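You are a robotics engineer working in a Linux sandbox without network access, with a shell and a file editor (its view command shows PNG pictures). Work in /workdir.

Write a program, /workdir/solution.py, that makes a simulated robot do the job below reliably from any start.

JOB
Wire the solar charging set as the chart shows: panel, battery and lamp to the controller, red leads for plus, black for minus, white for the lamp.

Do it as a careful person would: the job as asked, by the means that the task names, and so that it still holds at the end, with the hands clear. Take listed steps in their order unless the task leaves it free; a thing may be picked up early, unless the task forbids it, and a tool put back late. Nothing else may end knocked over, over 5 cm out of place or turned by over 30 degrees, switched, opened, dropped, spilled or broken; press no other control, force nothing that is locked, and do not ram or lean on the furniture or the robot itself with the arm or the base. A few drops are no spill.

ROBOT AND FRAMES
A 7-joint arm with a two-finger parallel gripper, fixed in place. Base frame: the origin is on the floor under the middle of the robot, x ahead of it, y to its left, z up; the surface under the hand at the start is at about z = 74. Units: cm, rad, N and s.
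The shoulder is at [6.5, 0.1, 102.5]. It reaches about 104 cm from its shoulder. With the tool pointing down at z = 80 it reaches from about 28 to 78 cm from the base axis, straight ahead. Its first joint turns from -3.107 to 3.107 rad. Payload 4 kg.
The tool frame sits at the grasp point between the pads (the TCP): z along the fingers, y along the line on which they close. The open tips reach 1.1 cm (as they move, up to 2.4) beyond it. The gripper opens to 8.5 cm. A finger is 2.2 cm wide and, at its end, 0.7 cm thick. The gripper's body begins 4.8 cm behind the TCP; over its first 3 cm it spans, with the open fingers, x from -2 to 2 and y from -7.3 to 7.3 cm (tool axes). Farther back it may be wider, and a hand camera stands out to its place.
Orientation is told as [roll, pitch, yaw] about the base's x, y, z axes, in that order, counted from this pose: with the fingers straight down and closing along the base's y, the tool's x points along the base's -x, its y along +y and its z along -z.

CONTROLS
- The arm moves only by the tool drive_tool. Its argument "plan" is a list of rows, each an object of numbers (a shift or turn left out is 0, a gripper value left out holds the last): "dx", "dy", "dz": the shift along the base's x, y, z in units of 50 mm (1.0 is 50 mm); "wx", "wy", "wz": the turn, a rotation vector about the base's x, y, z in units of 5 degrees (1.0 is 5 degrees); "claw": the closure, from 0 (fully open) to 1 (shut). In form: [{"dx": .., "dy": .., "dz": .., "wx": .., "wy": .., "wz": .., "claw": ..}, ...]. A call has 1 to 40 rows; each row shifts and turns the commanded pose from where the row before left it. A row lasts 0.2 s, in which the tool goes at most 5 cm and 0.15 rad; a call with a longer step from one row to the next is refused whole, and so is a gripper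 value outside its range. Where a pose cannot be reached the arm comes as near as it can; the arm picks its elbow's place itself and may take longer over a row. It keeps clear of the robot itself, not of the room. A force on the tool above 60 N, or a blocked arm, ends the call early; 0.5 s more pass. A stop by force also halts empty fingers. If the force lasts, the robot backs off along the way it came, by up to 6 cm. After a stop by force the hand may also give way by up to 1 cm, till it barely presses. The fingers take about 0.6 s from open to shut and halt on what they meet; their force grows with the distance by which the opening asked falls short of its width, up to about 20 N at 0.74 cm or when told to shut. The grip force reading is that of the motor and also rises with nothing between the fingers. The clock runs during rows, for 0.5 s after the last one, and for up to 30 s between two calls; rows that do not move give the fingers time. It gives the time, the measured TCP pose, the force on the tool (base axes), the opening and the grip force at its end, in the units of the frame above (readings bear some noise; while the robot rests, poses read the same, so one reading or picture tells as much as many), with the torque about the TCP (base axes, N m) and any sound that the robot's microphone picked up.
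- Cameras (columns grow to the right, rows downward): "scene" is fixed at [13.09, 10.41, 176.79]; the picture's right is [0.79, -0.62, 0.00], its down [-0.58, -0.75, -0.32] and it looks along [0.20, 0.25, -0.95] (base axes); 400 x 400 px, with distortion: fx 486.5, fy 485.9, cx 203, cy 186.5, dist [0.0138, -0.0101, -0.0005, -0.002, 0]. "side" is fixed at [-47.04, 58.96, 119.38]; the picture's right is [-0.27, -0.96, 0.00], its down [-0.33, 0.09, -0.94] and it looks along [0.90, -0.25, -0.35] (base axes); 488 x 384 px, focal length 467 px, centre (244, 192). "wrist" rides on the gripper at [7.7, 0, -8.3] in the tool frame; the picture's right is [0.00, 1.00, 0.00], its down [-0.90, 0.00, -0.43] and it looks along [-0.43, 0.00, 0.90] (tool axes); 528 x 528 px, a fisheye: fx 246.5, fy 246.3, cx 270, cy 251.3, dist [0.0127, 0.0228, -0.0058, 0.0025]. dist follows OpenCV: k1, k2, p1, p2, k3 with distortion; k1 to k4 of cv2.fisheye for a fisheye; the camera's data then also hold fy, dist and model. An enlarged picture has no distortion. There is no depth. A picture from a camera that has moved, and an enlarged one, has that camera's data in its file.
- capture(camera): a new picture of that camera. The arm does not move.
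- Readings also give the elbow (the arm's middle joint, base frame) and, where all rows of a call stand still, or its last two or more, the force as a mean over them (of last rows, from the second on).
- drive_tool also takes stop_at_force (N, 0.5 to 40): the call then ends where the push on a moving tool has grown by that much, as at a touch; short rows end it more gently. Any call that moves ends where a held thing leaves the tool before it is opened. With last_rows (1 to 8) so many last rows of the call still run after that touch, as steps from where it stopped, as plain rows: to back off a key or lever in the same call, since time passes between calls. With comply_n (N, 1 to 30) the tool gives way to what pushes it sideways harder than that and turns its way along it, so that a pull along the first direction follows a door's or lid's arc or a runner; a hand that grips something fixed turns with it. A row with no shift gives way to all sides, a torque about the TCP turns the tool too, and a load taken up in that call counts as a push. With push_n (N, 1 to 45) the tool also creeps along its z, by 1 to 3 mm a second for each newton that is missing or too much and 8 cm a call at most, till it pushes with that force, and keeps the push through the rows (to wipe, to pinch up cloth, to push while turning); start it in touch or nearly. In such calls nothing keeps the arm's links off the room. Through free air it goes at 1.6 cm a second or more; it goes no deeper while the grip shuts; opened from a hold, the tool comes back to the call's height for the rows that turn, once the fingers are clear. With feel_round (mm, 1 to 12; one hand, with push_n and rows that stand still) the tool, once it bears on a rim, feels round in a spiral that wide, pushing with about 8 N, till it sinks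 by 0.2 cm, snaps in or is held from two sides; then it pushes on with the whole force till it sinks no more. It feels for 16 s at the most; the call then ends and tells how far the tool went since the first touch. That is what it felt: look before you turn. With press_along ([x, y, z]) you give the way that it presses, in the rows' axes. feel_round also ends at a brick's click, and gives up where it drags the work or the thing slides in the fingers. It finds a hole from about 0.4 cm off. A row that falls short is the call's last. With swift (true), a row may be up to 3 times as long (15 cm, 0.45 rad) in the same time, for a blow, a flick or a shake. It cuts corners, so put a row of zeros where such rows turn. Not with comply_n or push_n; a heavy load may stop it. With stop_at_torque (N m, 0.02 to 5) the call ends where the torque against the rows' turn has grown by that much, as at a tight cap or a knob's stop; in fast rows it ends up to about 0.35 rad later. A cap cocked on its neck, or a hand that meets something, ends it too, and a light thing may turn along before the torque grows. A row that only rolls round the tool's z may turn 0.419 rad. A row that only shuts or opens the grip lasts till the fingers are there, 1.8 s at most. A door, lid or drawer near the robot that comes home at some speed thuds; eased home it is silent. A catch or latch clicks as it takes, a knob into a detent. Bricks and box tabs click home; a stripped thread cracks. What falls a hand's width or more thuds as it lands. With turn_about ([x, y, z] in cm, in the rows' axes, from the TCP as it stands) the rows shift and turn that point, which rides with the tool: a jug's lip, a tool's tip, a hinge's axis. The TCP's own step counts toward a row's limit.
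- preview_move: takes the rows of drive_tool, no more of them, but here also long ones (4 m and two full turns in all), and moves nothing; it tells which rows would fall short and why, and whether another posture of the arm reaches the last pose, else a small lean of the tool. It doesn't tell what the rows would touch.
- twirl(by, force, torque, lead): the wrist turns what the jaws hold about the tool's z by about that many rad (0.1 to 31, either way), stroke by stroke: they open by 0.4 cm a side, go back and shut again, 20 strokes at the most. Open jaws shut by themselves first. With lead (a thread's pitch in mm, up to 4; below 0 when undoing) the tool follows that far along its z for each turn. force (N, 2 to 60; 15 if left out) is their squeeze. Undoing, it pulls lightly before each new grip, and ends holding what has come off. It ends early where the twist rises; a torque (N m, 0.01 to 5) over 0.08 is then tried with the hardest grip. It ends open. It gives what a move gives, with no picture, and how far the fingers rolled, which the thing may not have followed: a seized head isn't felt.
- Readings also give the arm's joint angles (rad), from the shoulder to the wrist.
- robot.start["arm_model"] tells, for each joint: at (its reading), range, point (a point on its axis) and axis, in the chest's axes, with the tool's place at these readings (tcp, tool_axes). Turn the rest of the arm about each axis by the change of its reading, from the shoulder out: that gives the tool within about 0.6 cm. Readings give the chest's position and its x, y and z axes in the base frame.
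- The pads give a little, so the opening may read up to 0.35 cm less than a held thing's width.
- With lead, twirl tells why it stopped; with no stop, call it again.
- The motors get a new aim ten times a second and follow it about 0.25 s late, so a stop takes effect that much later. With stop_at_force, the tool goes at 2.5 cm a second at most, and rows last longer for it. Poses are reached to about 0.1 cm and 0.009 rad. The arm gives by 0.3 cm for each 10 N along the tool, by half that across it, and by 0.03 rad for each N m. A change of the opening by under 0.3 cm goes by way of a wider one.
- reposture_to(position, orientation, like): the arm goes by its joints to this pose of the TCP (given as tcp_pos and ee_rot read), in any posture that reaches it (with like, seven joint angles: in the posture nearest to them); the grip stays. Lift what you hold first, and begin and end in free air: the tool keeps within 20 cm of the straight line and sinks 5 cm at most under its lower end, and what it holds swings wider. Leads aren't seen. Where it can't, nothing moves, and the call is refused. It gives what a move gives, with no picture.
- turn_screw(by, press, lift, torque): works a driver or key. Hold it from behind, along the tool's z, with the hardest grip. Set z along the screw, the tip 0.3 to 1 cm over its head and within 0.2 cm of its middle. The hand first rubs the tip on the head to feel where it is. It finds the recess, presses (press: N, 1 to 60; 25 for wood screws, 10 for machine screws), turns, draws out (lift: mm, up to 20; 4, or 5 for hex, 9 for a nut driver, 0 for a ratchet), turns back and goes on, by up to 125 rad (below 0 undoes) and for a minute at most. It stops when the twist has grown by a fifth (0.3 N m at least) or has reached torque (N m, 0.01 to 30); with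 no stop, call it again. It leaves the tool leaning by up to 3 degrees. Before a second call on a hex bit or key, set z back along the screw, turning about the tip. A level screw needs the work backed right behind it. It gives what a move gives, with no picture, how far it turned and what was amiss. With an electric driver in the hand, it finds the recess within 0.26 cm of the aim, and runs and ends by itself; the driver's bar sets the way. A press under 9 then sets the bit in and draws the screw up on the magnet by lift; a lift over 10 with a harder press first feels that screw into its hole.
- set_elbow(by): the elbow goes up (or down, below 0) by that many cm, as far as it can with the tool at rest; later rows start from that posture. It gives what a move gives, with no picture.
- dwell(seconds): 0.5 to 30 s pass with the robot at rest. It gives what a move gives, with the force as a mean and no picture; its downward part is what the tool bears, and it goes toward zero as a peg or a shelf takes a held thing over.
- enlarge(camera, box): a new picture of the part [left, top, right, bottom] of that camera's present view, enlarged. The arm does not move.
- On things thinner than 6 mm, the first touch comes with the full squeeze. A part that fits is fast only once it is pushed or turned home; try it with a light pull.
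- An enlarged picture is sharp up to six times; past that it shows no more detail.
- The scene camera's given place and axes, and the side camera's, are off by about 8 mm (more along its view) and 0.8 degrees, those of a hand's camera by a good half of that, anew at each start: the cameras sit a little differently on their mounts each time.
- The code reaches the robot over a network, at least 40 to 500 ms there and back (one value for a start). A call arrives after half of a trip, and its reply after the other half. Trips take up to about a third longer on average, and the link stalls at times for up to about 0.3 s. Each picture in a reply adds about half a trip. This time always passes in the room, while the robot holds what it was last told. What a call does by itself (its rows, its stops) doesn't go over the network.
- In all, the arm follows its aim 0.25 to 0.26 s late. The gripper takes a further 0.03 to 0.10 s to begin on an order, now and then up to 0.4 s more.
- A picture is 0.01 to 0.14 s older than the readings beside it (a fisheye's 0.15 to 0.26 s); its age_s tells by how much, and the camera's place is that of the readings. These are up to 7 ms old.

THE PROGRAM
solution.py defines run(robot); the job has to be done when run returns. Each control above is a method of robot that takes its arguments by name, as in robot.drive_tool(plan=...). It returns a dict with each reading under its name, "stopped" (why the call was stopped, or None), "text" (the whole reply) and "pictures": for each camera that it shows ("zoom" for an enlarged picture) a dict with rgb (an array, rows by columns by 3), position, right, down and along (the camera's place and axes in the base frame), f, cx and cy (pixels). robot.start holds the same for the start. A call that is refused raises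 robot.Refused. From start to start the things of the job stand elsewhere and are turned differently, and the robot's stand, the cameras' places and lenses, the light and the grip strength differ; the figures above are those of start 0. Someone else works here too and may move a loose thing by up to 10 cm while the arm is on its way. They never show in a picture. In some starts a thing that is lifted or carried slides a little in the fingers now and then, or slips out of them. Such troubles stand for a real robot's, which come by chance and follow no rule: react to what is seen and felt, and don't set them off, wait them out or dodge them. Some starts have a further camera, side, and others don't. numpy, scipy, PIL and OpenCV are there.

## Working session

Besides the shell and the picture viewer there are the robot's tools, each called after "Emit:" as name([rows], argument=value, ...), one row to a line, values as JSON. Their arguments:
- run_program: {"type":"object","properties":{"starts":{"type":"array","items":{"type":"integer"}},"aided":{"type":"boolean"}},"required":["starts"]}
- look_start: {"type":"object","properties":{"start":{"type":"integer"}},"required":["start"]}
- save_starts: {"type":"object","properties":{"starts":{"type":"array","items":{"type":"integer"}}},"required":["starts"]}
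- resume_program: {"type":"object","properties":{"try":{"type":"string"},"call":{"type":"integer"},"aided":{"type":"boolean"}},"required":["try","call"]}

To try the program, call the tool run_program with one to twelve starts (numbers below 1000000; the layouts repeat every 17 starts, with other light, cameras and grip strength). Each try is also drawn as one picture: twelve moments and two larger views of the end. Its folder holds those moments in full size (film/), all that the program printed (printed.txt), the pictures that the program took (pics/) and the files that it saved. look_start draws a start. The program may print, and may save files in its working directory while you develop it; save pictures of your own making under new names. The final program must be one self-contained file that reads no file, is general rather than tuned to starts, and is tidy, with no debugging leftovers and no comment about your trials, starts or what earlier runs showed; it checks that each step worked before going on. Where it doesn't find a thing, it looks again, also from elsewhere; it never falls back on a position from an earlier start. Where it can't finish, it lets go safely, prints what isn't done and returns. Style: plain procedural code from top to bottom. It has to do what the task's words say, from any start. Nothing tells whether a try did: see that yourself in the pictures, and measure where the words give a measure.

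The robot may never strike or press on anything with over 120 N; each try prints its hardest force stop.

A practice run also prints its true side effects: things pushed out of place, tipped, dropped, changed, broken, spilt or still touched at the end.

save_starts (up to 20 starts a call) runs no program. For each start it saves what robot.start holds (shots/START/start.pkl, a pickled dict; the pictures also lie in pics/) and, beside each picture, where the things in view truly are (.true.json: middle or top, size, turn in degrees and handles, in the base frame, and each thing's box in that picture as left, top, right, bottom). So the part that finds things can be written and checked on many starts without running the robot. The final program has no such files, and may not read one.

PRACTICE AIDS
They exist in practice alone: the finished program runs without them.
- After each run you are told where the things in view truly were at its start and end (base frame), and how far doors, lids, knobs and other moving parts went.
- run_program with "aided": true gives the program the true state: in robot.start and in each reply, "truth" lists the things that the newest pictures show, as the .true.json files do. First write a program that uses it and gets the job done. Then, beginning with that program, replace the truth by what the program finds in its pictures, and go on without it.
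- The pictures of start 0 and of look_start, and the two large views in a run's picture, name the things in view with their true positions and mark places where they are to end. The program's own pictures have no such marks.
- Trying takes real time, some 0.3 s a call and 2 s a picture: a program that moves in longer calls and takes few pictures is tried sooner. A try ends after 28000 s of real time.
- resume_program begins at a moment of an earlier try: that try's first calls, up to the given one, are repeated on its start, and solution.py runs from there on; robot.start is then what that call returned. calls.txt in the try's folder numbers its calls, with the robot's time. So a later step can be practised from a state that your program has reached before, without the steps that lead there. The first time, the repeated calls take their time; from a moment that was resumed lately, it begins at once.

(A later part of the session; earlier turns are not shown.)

View /workdir/runs/027_start355/film.png

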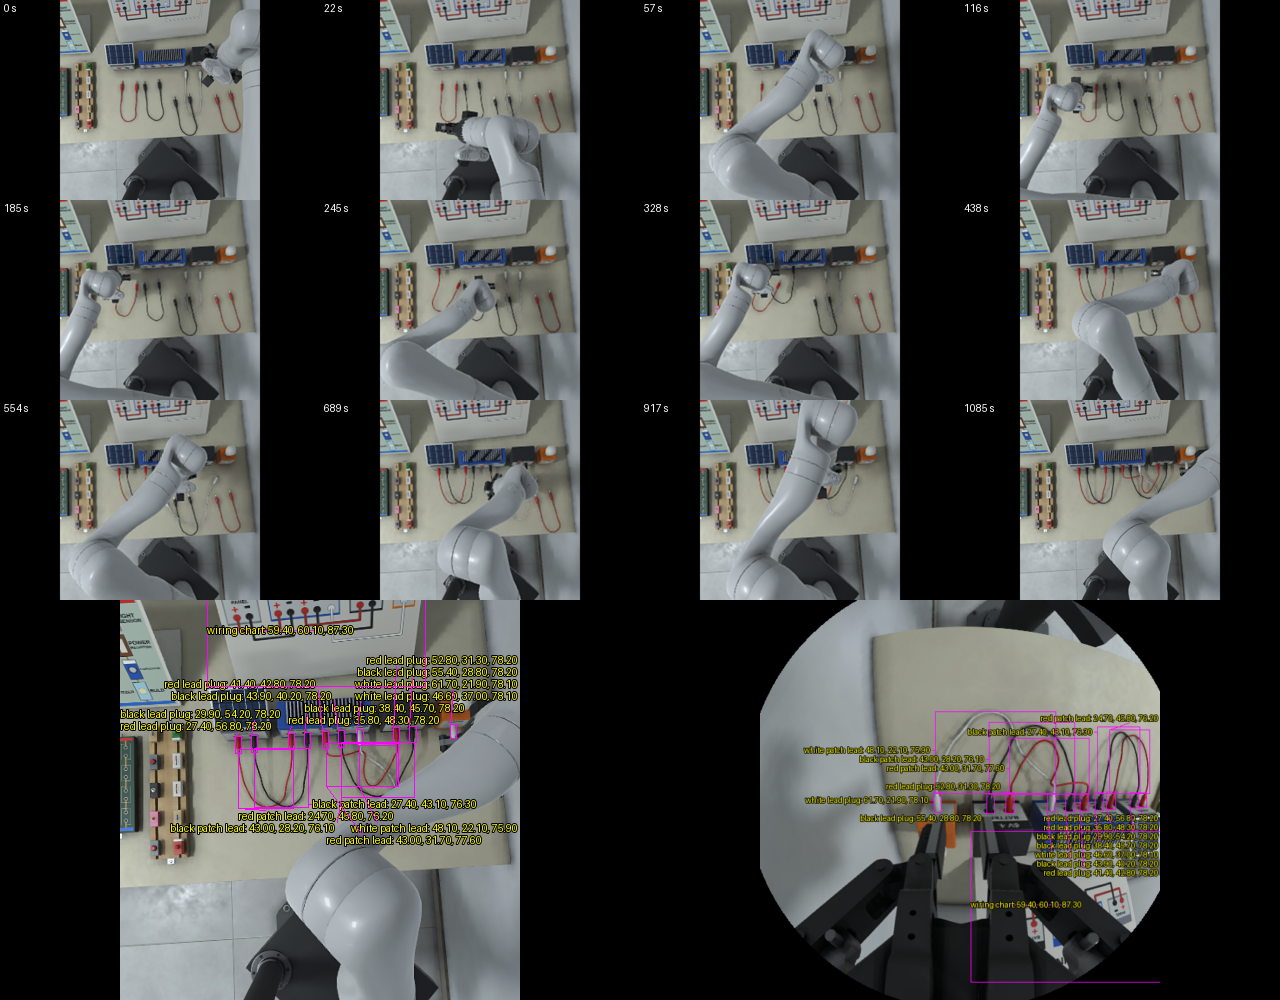

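Emit:
run_program(starts=[347,350,353,354,356,17008,17009,17011,17012,17015,34009,34012])

```text
start 347: the program ran to its end; ended at 1083 s after 350 calls; force stops 0; side effects: none; picture: runs/028_start347/film.png
truly, at the start (base frame, cm): red patch lead middle [30.5, 39.5, 74.3]; red lead plug middle [31.3, 50.5, 74.6], turned -16.0 degrees; red lead plug middle [36.6, 47.5, 74.6], turned -20.0 degrees; black patch lead middle [39.2, 34.3, 74.3]; black lead plug middle [44.7, 43.7, 74.6], turned -45.0 degrees; black lead plug middle [48.9, 38.4, 74.6], turned -47.0 degrees; white patch lead middle [39.4, 27.7, 74.3]; white lead plug middle [43.9, 38.5, 74.6], turned -43.0 degrees; white lead plug middle [49.3, 34.3, 74.6], turned -39.0 degrees; black patch lead middle [52.8, 17.1, 74.4]; black lead plug middle [57.2, 26.9, 74.6], turned -43.0 degrees; black lead plug middle [62.1, 22.3, 74.6], turned -44.0 degrees; red patch lead middle [54.9, 10.4, 74.4]; red lead plug middle [64.4, 15.4, 74.6], turned -81.0 degrees; red lead plug middle [65.4, 8.6, 74.6], turned -81.0 degrees; red lamp block middle [15.1, 50.6, 76.3], turned -45.0 degrees
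truly, at the end (base frame, cm): red patch lead middle [38.8, 45.8, 76.2]; red lead plug middle [41.5, 56.8, 78.2], turned -45.0 degrees; red lead plug middle [50.0, 48.3, 78.2], turned -45.0 degrees; black patch lead middle [41.5, 43.1, 76.3]; black lead plug middle [44.0, 54.2, 78.2], turned -45.0 degrees; black lead plug middle [52.5, 45.7, 78.2], turned -45.0 degrees; white patch lead middle [61.6, 22.2, 76.1]; white lead plug middle [60.8, 37.0, 78.2], turned -45.0 degrees; white lead plug middle [75.9, 21.9, 78.2], turned -45.0 degrees; black patch lead middle [57.4, 27.9, 76.1]; black lead plug middle [58.0, 40.2, 78.2], turned -45.0 degrees; black lead plug middle [69.5, 28.8, 78.2], turned -45.0 degrees; red patch lead middle [54.7, 30.5, 76.2]; red lead plug middle [55.5, 42.8, 78.2], turned -45.0 degrees; red lead plug middle [67.0, 31.3, 78.2], turned -45.0 degrees; wiring chart middle [79.0, 52.7, 87.3], turned -44.0 degrees
Done: panel, battery and lamp are wired to the controller.

start 350: the program ran to its end; ended at 899 s after 294 calls; force stops 0; side effects: none; picture: runs/028_start350/film.png
truly, at the start (base frame, cm): red patch lead middle [16.1, 43.1, 74.3]; red lead plug middle [21.3, 52.4, 74.6], turned -48.0 degrees; red lead plug middle [25.9, 47.4, 74.6], turned -48.0 degrees; black patch lead middle [31.1, 38.4, 74.3]; black lead plug middle [35.2, 48.3, 74.6], turned -41.0 degrees; black lead plug middle [40.3, 43.8, 74.6], turned -41.0 degrees; white patch lead middle [34.8, 23.9, 74.3]; white lead plug middle [35.1, 35.7, 74.6], turned -18.0 degrees; white lead plug middle [41.6, 33.6, 74.6], turned -18.0 degrees; black patch lead middle [51.0, 20.0, 74.3]; black lead plug middle [52.1, 30.7, 74.6], turned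 -24.0 degrees; black lead plug middle [58.4, 27.8, 74.6], turned -25.0 degrees; red patch lead middle [52.0, 11.8, 74.4]; red lead plug middle [57.7, 20.6, 74.6], turned -51.0 degrees; red lead plug middle [62.2, 15.5, 74.6], turned -53.0 degrees; red lamp block middle [4.5, 54.2, 76.3], turned -45.0 degrees
truly, at the end (base frame, cm): red patch lead middle [28.1, 49.6, 76.3]; red lead plug middle [30.9, 60.3, 78.2], turned -45.0 degrees; red lead plug middle [39.4, 51.8, 78.2], turned -45.0 degrees; black patch lead middle [30.9, 46.7, 76.2]; black lead plug middle [33.4, 57.8, 78.2], turned -45.0 degrees; black lead plug middle [41.9, 49.3, 78.2], turned -45.0 degrees; white patch lead middle [50.6, 26.1, 76.1]; white lead plug middle [50.2, 40.6, 78.2], turned -45.0 degrees; white lead plug middle [65.3, 25.4, 78.2], turned -45.0 degrees; black patch lead middle [46.7, 31.5, 76.2]; black lead plug middle [47.5, 43.8, 78.2], turned -45.0 degrees; black lead plug middle [58.9, 32.3, 78.2], turned -45.0 degrees; red patch lead middle [43.9, 34.3, 76.3]; red lead plug middle [44.9, 46.3, 78.2], turned -45.0 degrees; red lead plug middle [56.3, 34.8, 78.2], turned -45.0 degrees; wiring chart middle [65.4, 57.8, 87.3], turned -37.0 degrees
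Done: panel, battery and lamp are wired to the controller.

start 353: the program ran to its end; ended at 987 s after 315 calls; force stops 0; side effects: none; picture: runs/028_start353/film.png
truly, at the start (base frame, cm): red patch lead middle [19.8, 53.0, 74.4]; red lead plug middle [23.9, 63.5, 74.6], turned -39.0 degrees; red lead plug middle [28.0, 58.6, 74.6], turned -33.0 degrees; black patch lead middle [25.9, 48.4, 74.4]; black lead plug middle [33.1, 55.7, 74.6], turned -63.0 degrees; black lead plug middle [36.4, 50.8, 74.6], turned -60.0 degrees; white patch lead middle [36.9, 30.5, 74.3]; white lead plug middle [42.4, 41.0, 74.6], turned -44.0 degrees; white lead plug middle [47.3, 36.2, 74.6], turned -44.0 degrees; black patch lead middle [46.1, 27.4, 74.3]; black lead plug middle [53.5, 35.1, 74.6], turned -63.0 degrees; black lead plug middle [56.7, 29.0, 74.6], turned -63.0 degrees; red patch lead middle [64.5, 14.0, 74.3]; red lead plug middle [66.6, 24.3, 74.6], turned -27.0 degrees; red lead plug middle [72.6, 21.2, 74.6], turned -27.0 degrees
truly, at the end (base frame, cm): red patch lead middle [32.1, 52.5, 76.4]; red lead plug middle [34.4, 63.8, 78.2], turned -45.0 degrees; red lead plug middle [42.9, 55.4, 78.2], turned -45.0 degrees; black patch lead middle [36.8, 50.2, 76.7]; black lead plug middle [37.0, 61.3, 78.2], turned -45.0 degrees; black lead plug middle [45.5, 52.8, 78.2], turned -45.0 degrees; white patch lead middle [54.2, 29.6, 76.2]; white lead plug middle [53.7, 44.1, 78.2], turned -45.0 degrees; white lead plug middle [68.8, 29.0, 78.2], turned -45.0 degrees; black patch lead middle [50.2, 35.0, 76.2]; black lead plug middle [51.0, 47.3, 78.2], turned -45.0 degrees; black lead plug middle [62.4, 35.8, 78.2],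 turned -45.0 degrees; red patch lead middle [47.3, 37.9, 76.3]; red lead plug middle [48.4, 49.8, 78.2], turned -45.0 degrees; red lead plug middle [59.9, 38.4, 78.2], turned -45.0 degrees; wiring chart middle [72.9, 59.0, 87.3], turned -35.0 degrees
Done: panel, battery and lamp are wired to the controller.

start 354: the program ran to its end; ended at 1000 s after 323 calls; force stops 0; side effects: none; picture: runs/028_start354/film.png
truly, at the start (base frame, cm): red patch lead middle [21.5, 50.5, 74.3]; red lead plug middle [28.1, 59.0, 74.6], turned -56.0 degrees; red lead plug middle [31.8, 53.3, 74.6], turned -56.0 degrees; black patch lead middle [40.6, 37.5, 74.3]; black lead plug middle [40.0, 48.2, 74.6], turned -15.0 degrees; black lead plug middle [46.6, 46.4, 74.6], turned -15.0 degrees; white patch lead middle [45.2, 26.3, 74.3]; white lead plug middle [46.1, 37.9, 74.6], turned -17.0 degrees; white lead plug middle [52.5, 35.9, 74.6], turned -17.0 degrees; black patch lead middle [47.3, 15.8, 74.3]; black lead plug middle [50.6, 25.9, 74.6], turned -37.0 degrees; black lead plug middle [56.1, 21.9, 74.6], turned -37.0 degrees; red patch lead middle [61.7, 9.4, 74.3]; red lead plug middle [62.5, 20.0, 74.6], turned -23.0 degrees; red lead plug middle [68.8, 17.4, 74.6], turned -23.0 degrees
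truly, at the end (base frame, cm): red patch lead middle [35.4, 49.2, 76.2]; red lead plug middle [38.0, 60.3, 78.2], turned -46.0 degrees; red lead plug middle [46.4, 51.8, 78.2], turned -45.0 degrees; black patch lead middle [38.0, 46.7, 76.2]; black lead plug middle [40.5, 57.8, 78.2], turned -45.0 degrees; black lead plug middle [49.0, 49.3, 78.2], turned -45.0 degrees; white patch lead middle [57.5, 26.3, 76.1]; white lead plug middle [57.3, 40.6, 78.2], turned -45.0 degrees; white lead plug middle [72.4, 25.4, 78.2], turned -45.0 degrees; black patch lead middle [53.8, 31.5, 76.2]; black lead plug middle [54.5, 43.8, 78.2], turned -45.0 degrees; black lead plug middle [66.0, 32.3, 78.2], turned -45.0 degrees; red patch lead middle [50.9, 34.3, 76.3]; red lead plug middle [52.0, 46.3, 78.2], turned -45.0 degrees; red lead plug middle [63.4, 34.9, 78.2], turned -45.0 degrees; wiring chart middle [73.0, 61.8, 87.3], turned -39.0 degrees
Done: panel, battery and lamp are wired to the controller.

start 356: the program ran to its end; ended at 1056 s after 341 calls; force stops 0; side effects: none; picture: runs/028_start356/film.png
truly, at the start (base frame, cm): red patch lead middle [23.1, 46.5, 74.3]; red lead plug middle [26.9, 56.5, 74.6], turned -39.0 degrees; red lead plug middle [32.2, 52.2, 74.6], turned -39.0 degrees; black patch lead middle [31.7, 38.9, 74.3]; black lead plug middle [36.4, 48.5, 74.6], turned -45.0 degrees; black lead plug middle [41.2, 43.7, 74.6], turned -45.0 degrees; white patch lead middle [34.9, 36.5, 74.3]; white lead plug middle [39.9, 47.2, 74.6], turned -42.0 degrees; white lead plug middle [45.0, 42.7, 74.6], turned -42.0 degrees; black patch lead middle [48.6, 18.7, 74.3]; black lead plug middle [50.4, 29.2, 74.6], turned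 -29.0 degrees; black lead plug middle [56.4, 26.0, 74.6], turned -29.0 degrees; red patch lead middle [60.6, 11.0, 74.3]; red lead plug middle [63.3, 21.3, 74.6], turned -33.0 degrees; red lead plug middle [69.0, 17.6, 74.6], turned -33.0 degrees; red lamp block middle [8.1, 57.7, 76.3], turned -45.0 degrees
truly, at the end (base frame, cm): red patch lead middle [31.7, 52.9, 76.2]; red lead plug middle [34.4, 63.8, 78.2], turned -45.0 degrees; red lead plug middle [42.9, 55.4, 78.2], turned -45.0 degrees; black patch lead middle [34.4, 50.2, 76.3]; black lead plug middle [37.0, 61.3, 78.2], turned -45.0 degrees; black lead plug middle [45.5, 52.8, 78.2], turned -45.0 degrees; white patch lead middle [54.7, 29.2, 76.1]; white lead plug middle [53.7, 44.1, 78.2], turned -45.0 degrees; white lead plug middle [68.8, 29.0, 78.2], turned -45.0 degrees; black patch lead middle [50.2, 35.1, 76.1]; black lead plug middle [51.0, 47.3, 78.2], turned -45.0 degrees; black lead plug middle [62.4, 35.8, 78.2], turned -45.0 degrees; red patch lead middle [47.4, 37.8, 76.3]; red lead plug middle [48.4, 49.8, 78.2], turned -45.0 degrees; red lead plug middle [59.9, 38.4, 78.2], turned -45.0 degrees; wiring chart middle [69.4, 61.6, 87.3], turned -44.0 degrees
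Done: panel, battery and lamp are wired to the controller.

start 17008: the program ran to its end; ended at 1317 s after 425 calls; force stops 0; side effects: none; picture: runs/028_start17008/film.png
truly, at the start (base frame, cm): red patch lead middle [36.4, 19.7, 74.3]; red lead plug middle [46.5, 23.2, 74.6], turned -89.0 degrees; red lead plug middle [46.6, 16.4, 74.6], turned -89.0 degrees; black patch lead middle [41.3, 4.1, 74.3]; black lead plug middle [49.4, 11.1, 74.6], turned -68.0 degrees; black lead plug middle [52.0, 4.8, 74.6], turned -68.0 degrees; white patch lead middle [33.5, -10.4, 74.2]; white lead plug middle [43.1, -3.8, 74.6], turned -70.0 degrees; white lead plug middle [45.5, -10.2, 74.6], turned -70.0 degrees; black patch lead middle [31.3, -21.4, 74.3]; black lead plug middle [38.3, -13.3, 74.6], turned -60.0 degrees; black lead plug middle [41.8, -19.1, 74.6], turned -59.0 degrees; red patch lead middle [41.0, -21.9, 74.3]; red lead plug middle [50.1, -15.4, 74.6], turned -99.0 degrees; red lead plug middle [49.1, -22.1, 74.6], turned -99.0 degrees
truly, at the end (base frame, cm): red patch lead middle [44.8, 15.0, 76.4]; red lead plug middle [54.5, 20.8, 78.2], turned -90.0 degrees; red lead plug middle [54.5, 8.8, 78.2], turned -90.0 degrees; black patch lead middle [44.8, 11.1, 76.2]; black lead plug middle [54.5, 17.2, 78.2], turned -90.0 degrees; black lead plug middle [54.5, 5.2, 78.2], turned -90.0 degrees; white patch lead middle [44.3, -17.1, 76.1]; white lead plug middle [54.2, -6.8, 78.2], turned -90.0 degrees; white lead plug middle [54.2, -28.2, 78.2], turned -90.0 degrees; black patch lead middle [45.3, -10.7, 76.1]; black lead plug middle [54.5, -2.6, 78.2], turned -90.0 degrees; black lead plug middle [54.5, -18.8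, 78.2], turned -90.0 degrees; red patch lead middle [46.6, -9.6, 76.5]; red lead plug middle [54.5, 1.0, 78.2], turned -90.0 degrees; red lead plug middle [54.5, -15.2, 78.2], turned -89.0 degrees; wiring chart middle [76.4, -10.2, 87.3], turned -91.0 degrees
Done: panel, battery and lamp are wired to the controller.

start 17009: the program ran to its end; ended at 1353 s after 458 calls; force stops 0; side effects: none; picture: runs/028_start17009/film.png
truly, at the start (base frame, cm): red patch lead middle [14.6, 45.7, 74.3]; red lead plug middle [19.1, 55.5, 74.6], turned -43.0 degrees; red lead plug middle [24.0, 50.8, 74.6], turned -43.0 degrees; black patch lead middle [23.8, 37.8, 74.3]; black lead plug middle [27.6, 47.8, 74.6], turned -39.0 degrees; black lead plug middle [32.8, 43.5, 74.6], turned -39.0 degrees; white patch lead middle [36.7, 31.2, 74.5]; white lead plug middle [41.1, 42.0, 74.6], turned -40.0 degrees; white lead plug middle [46.3, 37.6, 74.6], turned -40.0 degrees; black patch lead middle [29.7, 26.5, 74.3]; black lead plug middle [36.0, 35.1, 74.6], turned -55.0 degrees; black lead plug middle [39.9, 29.6, 74.6], turned -55.0 degrees; red patch lead middle [42.4, 21.6, 74.3]; red lead plug middle [48.2, 30.6, 74.6], turned -51.0 degrees; red lead plug middle [52.4, 25.3, 74.6], turned -51.0 degrees; red lamp block middle [1.0, 57.7, 76.3], turned -45.0 degrees
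truly, at the end (base frame, cm): red patch lead middle [24.6, 53.0, 76.4]; red lead plug middle [27.4, 63.8, 78.2], turned -45.0 degrees; red lead plug middle [35.8, 55.4, 78.2], turned -45.0 degrees; black patch lead middle [27.4, 50.1, 76.2]; black lead plug middle [29.9, 61.3, 78.2], turned -45.0 degrees; black lead plug middle [38.4, 52.8, 78.2], turned -45.0 degrees; white patch lead middle [46.7, 30.3, 76.4]; white lead plug middle [46.6, 44.1, 78.2], turned -45.0 degrees; white lead plug middle [61.8, 29.0, 78.2], turned -45.0 degrees; black patch lead middle [43.9, 35.9, 77.0]; black lead plug middle [55.3, 35.8, 78.2], turned -45.0 degrees; black lead plug middle [43.9, 47.3, 78.2], turned -45.0 degrees; red patch lead middle [40.1, 38.2, 76.3]; red lead plug middle [41.4, 49.8, 78.2], turned -45.0 degrees; red lead plug middle [52.8, 38.4, 78.2], turned -45.0 degrees
Done: panel, battery and lamp are wired to the controller.

start 17011: the program ran to its end; ended at 1041 s after 298 calls; force stops 0; side effects: none; picture: runs/028_start17011/film.png
truly, at the start (base frame, cm): red patch lead middle [4.9, 51.5, 74.3]; red lead plug middle [12.1, 59.3, 74.6], turned -61.0 degrees; red lead plug middle [15.4, 53.3, 74.6], turned -61.0 degrees; black patch lead middle [15.6, 46.9, 74.3]; black lead plug middle [23.8, 53.8, 74.6], turned -68.0 degrees; black lead plug middle [26.3, 47.5, 74.6], turned -68.0 degrees; white patch lead middle [27.0, 30.1, 74.3]; white lead plug middle [29.7, 41.6, 74.6], turned -30.0 degrees; white lead plug middle [35.6, 38.2, 74.6], turned -30.0 degrees; black patch lead middle [35.4, 26.9, 74.3]; black lead plug middle [40.8, 36.2, 74.6], turned -49.0 degrees; black lead plug middle [45.2, 31.0, 74.6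], turned -49.0 degrees; red patch lead middle [40.9, 11.6, 74.3]; red lead plug middle [41.4, 22.3, 74.6], turned -21.0 degrees; red lead plug middle [47.8, 19.9, 74.6], turned -21.0 degrees; wiring chart middle [48.7, 69.4, 87.3], turned -53.0 degrees
truly, at the end (base frame, cm): red patch lead middle [17.6, 52.9, 76.4]; red lead plug middle [20.3, 63.8, 78.2], turned -45.0 degrees; red lead plug middle [28.8, 55.4, 78.2], turned -45.0 degrees; black patch lead middle [20.3, 50.2, 76.2]; black lead plug middle [22.8, 61.3, 78.2], turned -45.0 degrees; black lead plug middle [31.3, 52.8, 78.2], turned -45.0 degrees; white patch lead middle [40.1, 29.5, 76.1]; white lead plug middle [39.6, 44.1, 78.1], turned -45.0 degrees; white lead plug middle [54.7, 29.0, 78.2], turned -45.0 degrees; black patch lead middle [36.0, 35.1, 76.2]; black lead plug middle [36.8, 47.3, 78.2], turned -45.0 degrees; black lead plug middle [48.3, 35.8, 78.2], turned -45.0 degrees; red patch lead middle [33.3, 37.8, 76.3]; red lead plug middle [34.3, 49.8, 78.2], turned -45.0 degrees; red lead plug middle [45.7, 38.4, 78.2], turned -45.0 degrees
Done: panel, battery and lamp are wired to the controller.

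start 17012: the program ran to its end; ended at 1196 s after 363 calls; force stops 0; side effects: none; picture: runs/028_start17012/film.png
truly, at the start (base frame, cm): red patch lead middle [20.9, 42.7, 74.4]; red lead plug middle [24.1, 52.8, 74.6], turned -38.0 degrees; red lead plug middle [29.7, 48.8, 74.6], turned -38.0 degrees; black patch lead middle [24.3, 43.8, 74.3]; black lead plug middle [29.4, 53.2, 74.6], turned -46.0 degrees; black lead plug middle [34.0, 48.2, 74.6], turned -46.0 degrees; white patch lead middle [39.0, 24.8, 74.3]; white lead plug middle [39.6, 36.6, 74.6], turned -19.0 degrees; white lead plug middle [46.0, 34.3, 74.6], turned -18.0 degrees; black patch lead middle [43.5, 14.3, 74.3]; black lead plug middle [41.7, 25.6, 74.6], turned -1.0 degrees; black lead plug middle [48.3, 22.9, 74.6], turned -8.0 degrees; red patch lead middle [46.3, 18.7, 74.7]; red lead plug middle [53.6, 22.5, 74.7], turned 135.0 degrees; red lead plug middle [57.2, 19.0, 74.6], turned 84.0 degrees
truly, at the end (base frame, cm): red patch lead middle [28.4, 49.1, 76.3]; red lead plug middle [30.9, 60.3, 78.2], turned -45.0 degrees; red lead plug middle [39.4, 51.8, 78.2], turned -45.0 degrees; black patch lead middle [30.8, 46.8, 76.2]; black lead plug middle [33.4, 57.8, 78.2], turned -45.0 degrees; black lead plug middle [41.9, 49.3, 78.2], turned -45.0 degrees; white patch lead middle [50.5, 26.2, 76.1]; white lead plug middle [50.2, 40.6, 78.2], turned -45.0 degrees; white lead plug middle [65.3, 25.4, 78.2], turned -45.0 degrees; black patch lead middle [47.1, 31.3, 76.1]; black lead plug middle [47.4, 43.8, 78.2], turned -45.0 degrees; black lead plug middle [58.9, 32.3, 78.2], turned -45.0 degrees; red patch lead middle [45.4, 34.6, 76.8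]; red lead plug middle [44.9, 46.3, 78.2], turned 136.0 degrees; red lead plug middle [56.4, 34.8, 78.2], turned 135.0 degrees; wiring chart middle [70.7, 52.4, 87.3], turned -43.0 degrees
Done: panel, battery and lamp are wired to the controller.

start 17015: the program ran to its end; ended at 1126 s after 365 calls; force stops 0; side effects: none; picture: runs/028_start17015/film.png
truly, at the start (base frame, cm): red patch lead middle [17.5, 42.7, 74.3]; red lead plug middle [23.0, 51.9, 74.6], turned -50.0 degrees; red lead plug middle [27.4, 46.7, 74.6], turned -50.0 degrees; black patch lead middle [25.9, 33.9, 74.3]; black lead plug middle [29.9, 43.8, 74.6], turned -41.0 degrees; black lead plug middle [35.1, 39.4, 74.6], turned -41.0 degrees; white patch lead middle [40.7, 23.2, 74.3]; white lead plug middle [47.0, 33.2, 74.6], turned -49.0 degrees; white lead plug middle [51.5, 28.0, 74.6], turned -49.0 degrees; black patch lead middle [30.7, 18.1, 74.4]; black lead plug middle [33.9, 28.4, 74.6], turned -36.0 degrees; black lead plug middle [39.4, 24.4, 74.6], turned -37.0 degrees; red patch lead middle [45.0, 4.4, 74.3]; red lead plug middle [47.6, 14.7, 74.6], turned -33.0 degrees; red lead plug middle [53.3, 11.1, 74.6], turned -33.0 degrees; resistor block middle [5.6, 55.2, 76.0], turned 135.0 degrees
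truly, at the end (base frame, cm): red patch lead middle [24.7, 45.8, 76.2]; red lead plug middle [27.4, 56.8, 78.2], turned -45.0 degrees; red lead plug middle [35.8, 48.3, 78.2], turned -45.0 degrees; black patch lead middle [27.7, 42.9, 76.3]; black lead plug middle [29.9, 54.2, 78.2], turned -45.0 degrees; black lead plug middle [38.4, 45.7, 78.2], turned -45.0 degrees; white patch lead middle [48.0, 22.1, 76.2]; white lead plug middle [46.6, 37.0, 78.2], turned -45.0 degrees; white lead plug middle [61.8, 21.9, 78.2], turned -45.0 degrees; black patch lead middle [43.0, 28.1, 76.2]; black lead plug middle [43.9, 40.2, 78.2], turned -45.0 degrees; black lead plug middle [55.4, 28.8, 78.2], turned -45.0 degrees; red patch lead middle [40.3, 31.0, 76.3]; red lead plug middle [41.4, 42.8, 78.2], turned -45.0 degrees; red lead plug middle [52.8, 31.3, 78.2], turned -45.0 degrees; wiring chart middle [59.4, 60.1, 87.3], turned -42.0 degrees
Done: panel, battery and lamp are wired to the controller.

start 34009: the program ran to its end; ended at 1064 s after 350 calls; force stops 0; side effects: none; picture: runs/028_start34009/film.png
truly, at the start (base frame, cm): red patch lead middle [14.6, 45.7, 74.3]; red lead plug middle [19.1, 55.5, 74.6], turned -43.0 degrees; red lead plug middle [24.0, 50.8, 74.6], turned -43.0 degrees; black patch lead middle [23.8, 37.8, 74.3]; black lead plug middle [27.6, 47.8, 74.6], turned -39.0 degrees; black lead plug middle [32.8, 43.5, 74.6], turned -39.0 degrees; white patch lead middle [36.7, 31.2, 74.5]; white lead plug middle [41.1, 42.0, 74.6], turned -40.0 degrees; white lead plug middle [46.3, 37.6, 74.6], turned -40.0 degrees; black patch lead middle [29.7, 26.5, 74.3]; black lead plug middle [36.0, 35.1, 74.6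], turned -55.0 degrees; black lead plug middle [39.9, 29.6, 74.6], turned -55.0 degrees; red patch lead middle [42.4, 21.6, 74.3]; red lead plug middle [48.2, 30.6, 74.6], turned -51.0 degrees; red lead plug middle [52.4, 25.3, 74.6], turned -51.0 degrees; red lamp block middle [1.0, 57.7, 76.3], turned -45.0 degrees
truly, at the end (base frame, cm): red patch lead middle [24.6, 53.0, 76.4]; red lead plug middle [27.4, 63.8, 78.2], turned -45.0 degrees; red lead plug middle [35.8, 55.4, 78.2], turned -45.0 degrees; black patch lead middle [27.4, 50.1, 76.2]; black lead plug middle [29.9, 61.3, 78.2], turned -45.0 degrees; black lead plug middle [38.4, 52.8, 78.2], turned -45.0 degrees; white patch lead middle [47.4, 29.4, 76.0]; white lead plug middle [46.7, 44.1, 78.2], turned -45.0 degrees; white lead plug middle [61.8, 29.0, 78.2], turned -45.0 degrees; black patch lead middle [43.0, 35.4, 76.3]; black lead plug middle [43.9, 47.3, 78.2], turned -45.0 degrees; black lead plug middle [55.4, 35.8, 78.2], turned -45.0 degrees; red patch lead middle [40.5, 37.8, 76.1]; red lead plug middle [41.4, 49.8, 78.2], turned -45.0 degrees; red lead plug middle [52.8, 38.4, 78.2], turned -45.0 degrees
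Done: panel, battery and lamp are wired to the controller.

start 34012: the program ran to its end; ended at 911 s after 298 calls; force stops 0; side effects: none; picture: runs/028_start34012/film.png
truly, at the start (base frame, cm): red patch lead middle [20.9, 42.7, 74.4]; red lead plug middle [24.1, 52.8, 74.6], turned -38.0 degrees; red lead plug middle [29.7, 48.8, 74.6], turned -38.0 degrees; black patch lead middle [24.3, 43.8, 74.3]; black lead plug middle [29.4, 53.2, 74.6], turned -46.0 degrees; black lead plug middle [34.0, 48.2, 74.6], turned -46.0 degrees; white patch lead middle [39.0, 24.8, 74.3]; white lead plug middle [39.6, 36.6, 74.6], turned -19.0 degrees; white lead plug middle [46.0, 34.3, 74.6], turned -18.0 degrees; black patch lead middle [43.5, 14.3, 74.3]; black lead plug middle [41.7, 25.6, 74.6], turned -1.0 degrees; black lead plug middle [48.3, 22.9, 74.6], turned -8.0 degrees; red patch lead middle [46.3, 18.7, 74.7]; red lead plug middle [53.6, 22.5, 74.7], turned 135.0 degrees; red lead plug middle [57.2, 19.0, 74.6], turned 84.0 degrees; resistor block middle [9.1, 58.8, 76.0], turned 135.0 degrees
truly, at the end (base frame, cm): red patch lead middle [28.3, 49.2, 76.4]; red lead plug middle [30.9, 60.3, 78.2], turned -45.0 degrees; red lead plug middle [39.4, 51.8, 78.2], turned -45.0 degrees; black patch lead middle [30.8, 46.8, 76.2]; black lead plug middle [33.4, 57.8, 78.2], turned -45.0 degrees; black lead plug middle [41.9, 49.3, 78.2], turned -45.0 degrees; white patch lead middle [51.0, 25.7, 76.1]; white lead plug middle [50.2, 40.6, 78.2], turned -45.0 degrees; white lead plug middle [65.3, 25.4, 78.2], turned -45.0 degrees; black patch lead middle [47.5, 35.5, 76.9]; black lead plug middle [47.4, 43.8, 78.2], turned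 -45.0 degrees; black lead plug middle [58.9, 32.3, 78.2], turned -46.0 degrees; red patch lead middle [45.3, 34.1, 76.4]; red lead plug middle [44.9, 46.3, 78.2], turned -45.0 degrees; red lead plug middle [56.3, 34.8, 78.2], turned -45.0 degrees; wiring chart middle [70.7, 52.4, 87.3], turned -43.0 degrees
Done: panel, battery and lamp are wired to the controller.
```

```bash
cd /workdir; cmp solution.py runs/028_start347/solution.py && cmp solution.py runs/027_start340/solution.py && echo same
python3 - <<'EOF'
import glob,re
def moves(d):
    C=[(float(l.split()[1]),l.split()[3]) for l in open(d+'/calls.txt') if len(l.split())>3 and l.split()[0].isdigit()]
    out=[];i=0
    while i<len(C):
        if C[i][1]=='preview_move' and C[i+1][1]!='preview_move':
            j=i+1
            while j<len(C) and C[j][1]=='drive_tool': j+=1
            out.append(j-i-1); i=j
        else: i+=1
    return out
for d in ['runs/025_start207','runs/025_start213','runs/025_start219','runs/024_start150','runs/024_start151','runs/026_start207']:
    print(d[5:],moves(d),open(d+'/printed.txt').readline().strip())
print()
for d in sorted(glob.glob('runs/027_*')+glob.glob('runs/028_*')):
    m=moves(d); print(d[5:],len(m),m)
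EOF
grep -n -A3 "leave\|left the\|no longer" runs/025_start207/dbg.txt | cut -c1-230 | head; sed -n 1,45p solution.py; grep -n "#" solution.py | sed -n 20,60p
```

```text
same
025_start207 [15, 14, 17, 13, 17, 14, 13, 15, 16, 15, 14, 11, 16, 16] STACK-white-1.3 b-4 r-20 r-8 b~c b-16f wpc wp b4 r0 r16 b20 w8! w8 w29
025_start213 [13, 13, 16, 13, 14, 14, 14, 10, 15, 14, 14, 15, 17, 17, 15] STACK-white-3.1 b-4 r-20 r-8f b~ b-16 wpch wp b3! b3 b20 r~c r16 r0f w29 w8
025_start219 [14, 13, 14, 14, 13, 15, 17, 13, 14, 17, 15, 13, 17, 11, 28, 14, 15, 13, 15] STACK-white-1.3 r-20 b-4 b~c r-8 - b~c b-16 b4 wpc b~fh wphu b20 r~ r0 r16! r16 w~c w8 w~ w29
024_start150 [15, 13, 16, 15, 14, 14, 10, 16, 15, 10, 15, 16, 17, 14, 15, 15] b-7 b-19 r-10 r-22 wph wph b17! b17 b1 r-3! r-3 r14 w27 w~ch w~ w5
024_start151 [11, 19, 14, 13, 13, 13, 16, 14, 13, 16, 15, 13, 19, 14, 17, 14, 14] r-20! r-20 b-4 b~c r-8 - b~c b-16 wph wp b3 b20 wp r0 r~ r16 w29 w8
026_start207 [8, 9, 9, 14, 16, 14, 16] STACK-1.3 - - - - U w~x - U w~x - U w~x - U w~c w29 w~ w8

027_start340 11 [15, 19, 14, 16, 14, 14, 15, 15, 15, 16, 22]
027_start341 14 [14, 14, 12, 17, 16, 14, 15, 16, 17, 16, 16, 15, 14, 15]
027_start342 13 [15, 14, 16, 15, 13, 16, 15, 15, 15, 14, 15, 15, 15]
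027_start343 13 [13, 13, 14, 14, 17, 13, 13, 15, 14, 15, 15, 15, 16]
027_start344 15 [19, 15, 21, 14, 15, 14, 13, 18, 15, 18, 15, 26, 15, 14, 16]
027_start345 12 [13, 14, 15, 14, 13, 14, 13, 15, 15, 15, 14, 16]
027_start346 13 [20, 14, 15, 14, 14, 13, 16, 15, 15, 9, 14, 17, 15]
027_start348 17 [19, 15, 15, 15, 14, 13, 14, 13, 14, 14, 16, 15, 14, 21, 10, 16, 15]
027_start349 15 [14, 15, 16, 15, 16, 15, 14, 22, 14, 17, 21, 15, 16, 15, 15]
027_start351 12 [14, 13, 16, 14, 14, 13, 14, 15, 15, 15, 15, 16]
027_start352 12 [14, 15, 15, 16, 14, 14, 17, 16, 16, 15, 15, 16]
027_start355 15 [10, 13, 13, 13, 14, 14, 15, 16, 15, 13, 15, 13, 15, 15, 16]
028_start17008 18 [13, 13, 15, 15, 13, 14, 14, 14, 23, 16, 14, 15, 14, 20, 14, 16, 14, 14]
028_start17009 19 [13, 13, 16, 13, 13, 13, 14, 14, 15, 14, 16, 16, 15, 13, 14, 14, 22, 14, 15]
028_start17011 12 [14, 14, 17, 15, 14, 13, 14, 18, 17, 14, 16, 16]
028_start17012 15 [14, 15, 14, 14, 14, 13, 15, 15, 15, 14, 17, 14, 21, 14, 16]
028_start17015 16 [13, 14, 14, 14, 13, 14, 13, 15, 15, 15, 13, 15, 14, 15, 14, 15]
028_start34009 15 [13, 13, 17, 14, 14, 13, 14, 15, 13, 17, 13, 16, 15, 15, 15]
028_start34012 12 [14, 14, 13, 15, 13, 14, 16, 17, 17, 16, 17, 16]
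028_start347 14 [13, 14, 14, 13, 13, 14, 14, 13, 13, 14, 22, 14, 16, 15]
028_start350 12 [14, 14, 15, 14, 15, 14, 13, 16, 15, 17, 16, 16]
028_start353 13 [14, 14, 16, 15, 14, 13, 14, 17, 15, 16, 11, 14, 16]
028_start354 14 [11, 14, 15, 15, 15, 14, 14, 10, 13, 16, 15, 15, 14, 15]
028_start356 15 [14, 13, 13, 13, 10, 13, 13, 13, 10, 13, 14, 21, 16, 17, 16]
293:  t=872 [  0.16 -16.66   7.57] yaw 3 err [ -7.42 -11.36  -0.6 ] F [ 0.8 -0.1  0.2] 0.0 {'stop_at_force': 4.0} stopped in row 12: the held thing left the tool; the command [] [1.2, 0.6, 0.7, 2.3, 2.0, -0.5, 1.4]
294-  t=874 [  0.16 -16.69   7.47] yaw 3 err [-0.01 -0.04 -0.1 ] F [-0.1  0.2  0.1] 2.39 {'claw': 0.7176470588235294}  [] [1.1, 0.6, 0.7, 2.3, 1.9, -0.5, 1.4]
295-  t=875 [  0.19 -17.36   9.97] yaw 3 err [-0.01 -0.07 -0.02] F [-0.1 -0.4  0.1] 2.39 {'stop_at_force': 4.0}  [] [1.2, 0.5, 0.8, 2.3, 2.1, -0.5, 1.3]
296-  t=886 [  4.12 -11.18  32.71] yaw 0 err [-0.08  0.01  0.01] F [-0.2 -0.1  0.2] 2.39 {'stop_at_force': 4.0}  [] [1.2, 0.6, 1.1, 1.2, 2.7, -1.7, 0.6]
"""Wires the solar charging set: panel, battery and lamp to the controller.

All work is done in the set's own frame (cm): x to the right along the row of
sockets, y into the modules' front faces, z up from the table.
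"""
from types import SimpleNamespace

import cv2
import numpy as np
from scipy import ndimage
from scipy.optimize import least_squares
from scipy.spatial.transform import Rotation

SHOULDER = np.array([6.5, 0.1, 102.5])  # base frame
WRIST = 31.0            # from the wrist to the TCP
WRIST_REACH = 26.0, 70.0  # from the shoulder to the wrist, with the elbow clear of its stops
TABLE_Z = 74.0          # base frame; refined from the sockets
SOCKET_Z = 4.2          # sockets above the table
LOOK_Z = 33.0           # height of the hand while it searches
DISC_R = 0.95           # coloured disc round a socket
TABLE_DEPTH = 30.0      # free table in front of the sockets
SIDE_ROOM = 13.0        # free space beyond the outer sockets
COLOURS = ("red", "black", "white")
# The chart, in sockets counted from the left: panel + -, controller's panel + -,
# battery + - and lamp, battery + -, lamp.
CHART = (("panel", (0, 1, 2, 3)), ("battery", (4, 5, 7, 8)), ("lamp", (6, 9)))

# A plug, measured from the middle of its barrel.
BARREL = 1.2            # diameter
CABLE = 0.4             # diameter
TIP = {"red": 2.9, "black": 2.9, "white": 2.3}
TAIL = 2.2
HOME = 1.4              # from the socket's face when it is pushed home
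CABLE_LENGTH = 33.0     # from tail to tail

LEAN = 0.26             # keeps the hand off the modules while it plugs
MAX_YAW = 1.95          # keeps the hand camera off the modules
CARRY = 5.3             # lifts the fingertips over hanging cables
GUARD = 4.0             # N; ends any move near the leads
FINGER = 2.38           # nearly shut tips beyond the TCP
CELL = 0.1              # grid of the top views
STEP = 0.5              # between the points of a traced cable
TOOL_DOWN = np.diag([-1.0, 1.0, -1.0])
X, Y, Z = np.eye(3)

39:GUARD = 4.0             # N; ends any move near the leads
40:FINGER = 2.38           # nearly shut tips beyond the TCP
41:CELL = 0.1              # grid of the top views
42:STEP = 0.5              # between the points of a traced cable
47:# ---------------------------------------------------------------- geometry
121:# --------------------------------------------------------------------- arm
230:    goals = np.array([[0, 0, 0, 2.0, 0, 1.15, 0],                # wrist in line with the arm
231:                      [0, 0, 0, 2.0, 2.6, -1.15, 0],             # wrist turned over
232:                      [1.05, 0.62, 1.8, 1.6, 2.45, -1.5, 0.6]])  # elbow swung out
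269:# --------------------------------------------------------- finding the set
470:# ------------------------------------------------------- finding the leads
701:# ------------------------------------------------------------------ looking
781:# ------------------------------------------------------- choosing the moves
856:        # A plug that is turned springs back unless its cable is drawn out behind it.
909:                # The first plug should neither be carried past its partner nor draw its cable across it.
918:        # A plug under a hanging lead is hard to take, and winds round that lead if it has to leave its span.
925:# ------------------------------------------------------- handling the plugs
```

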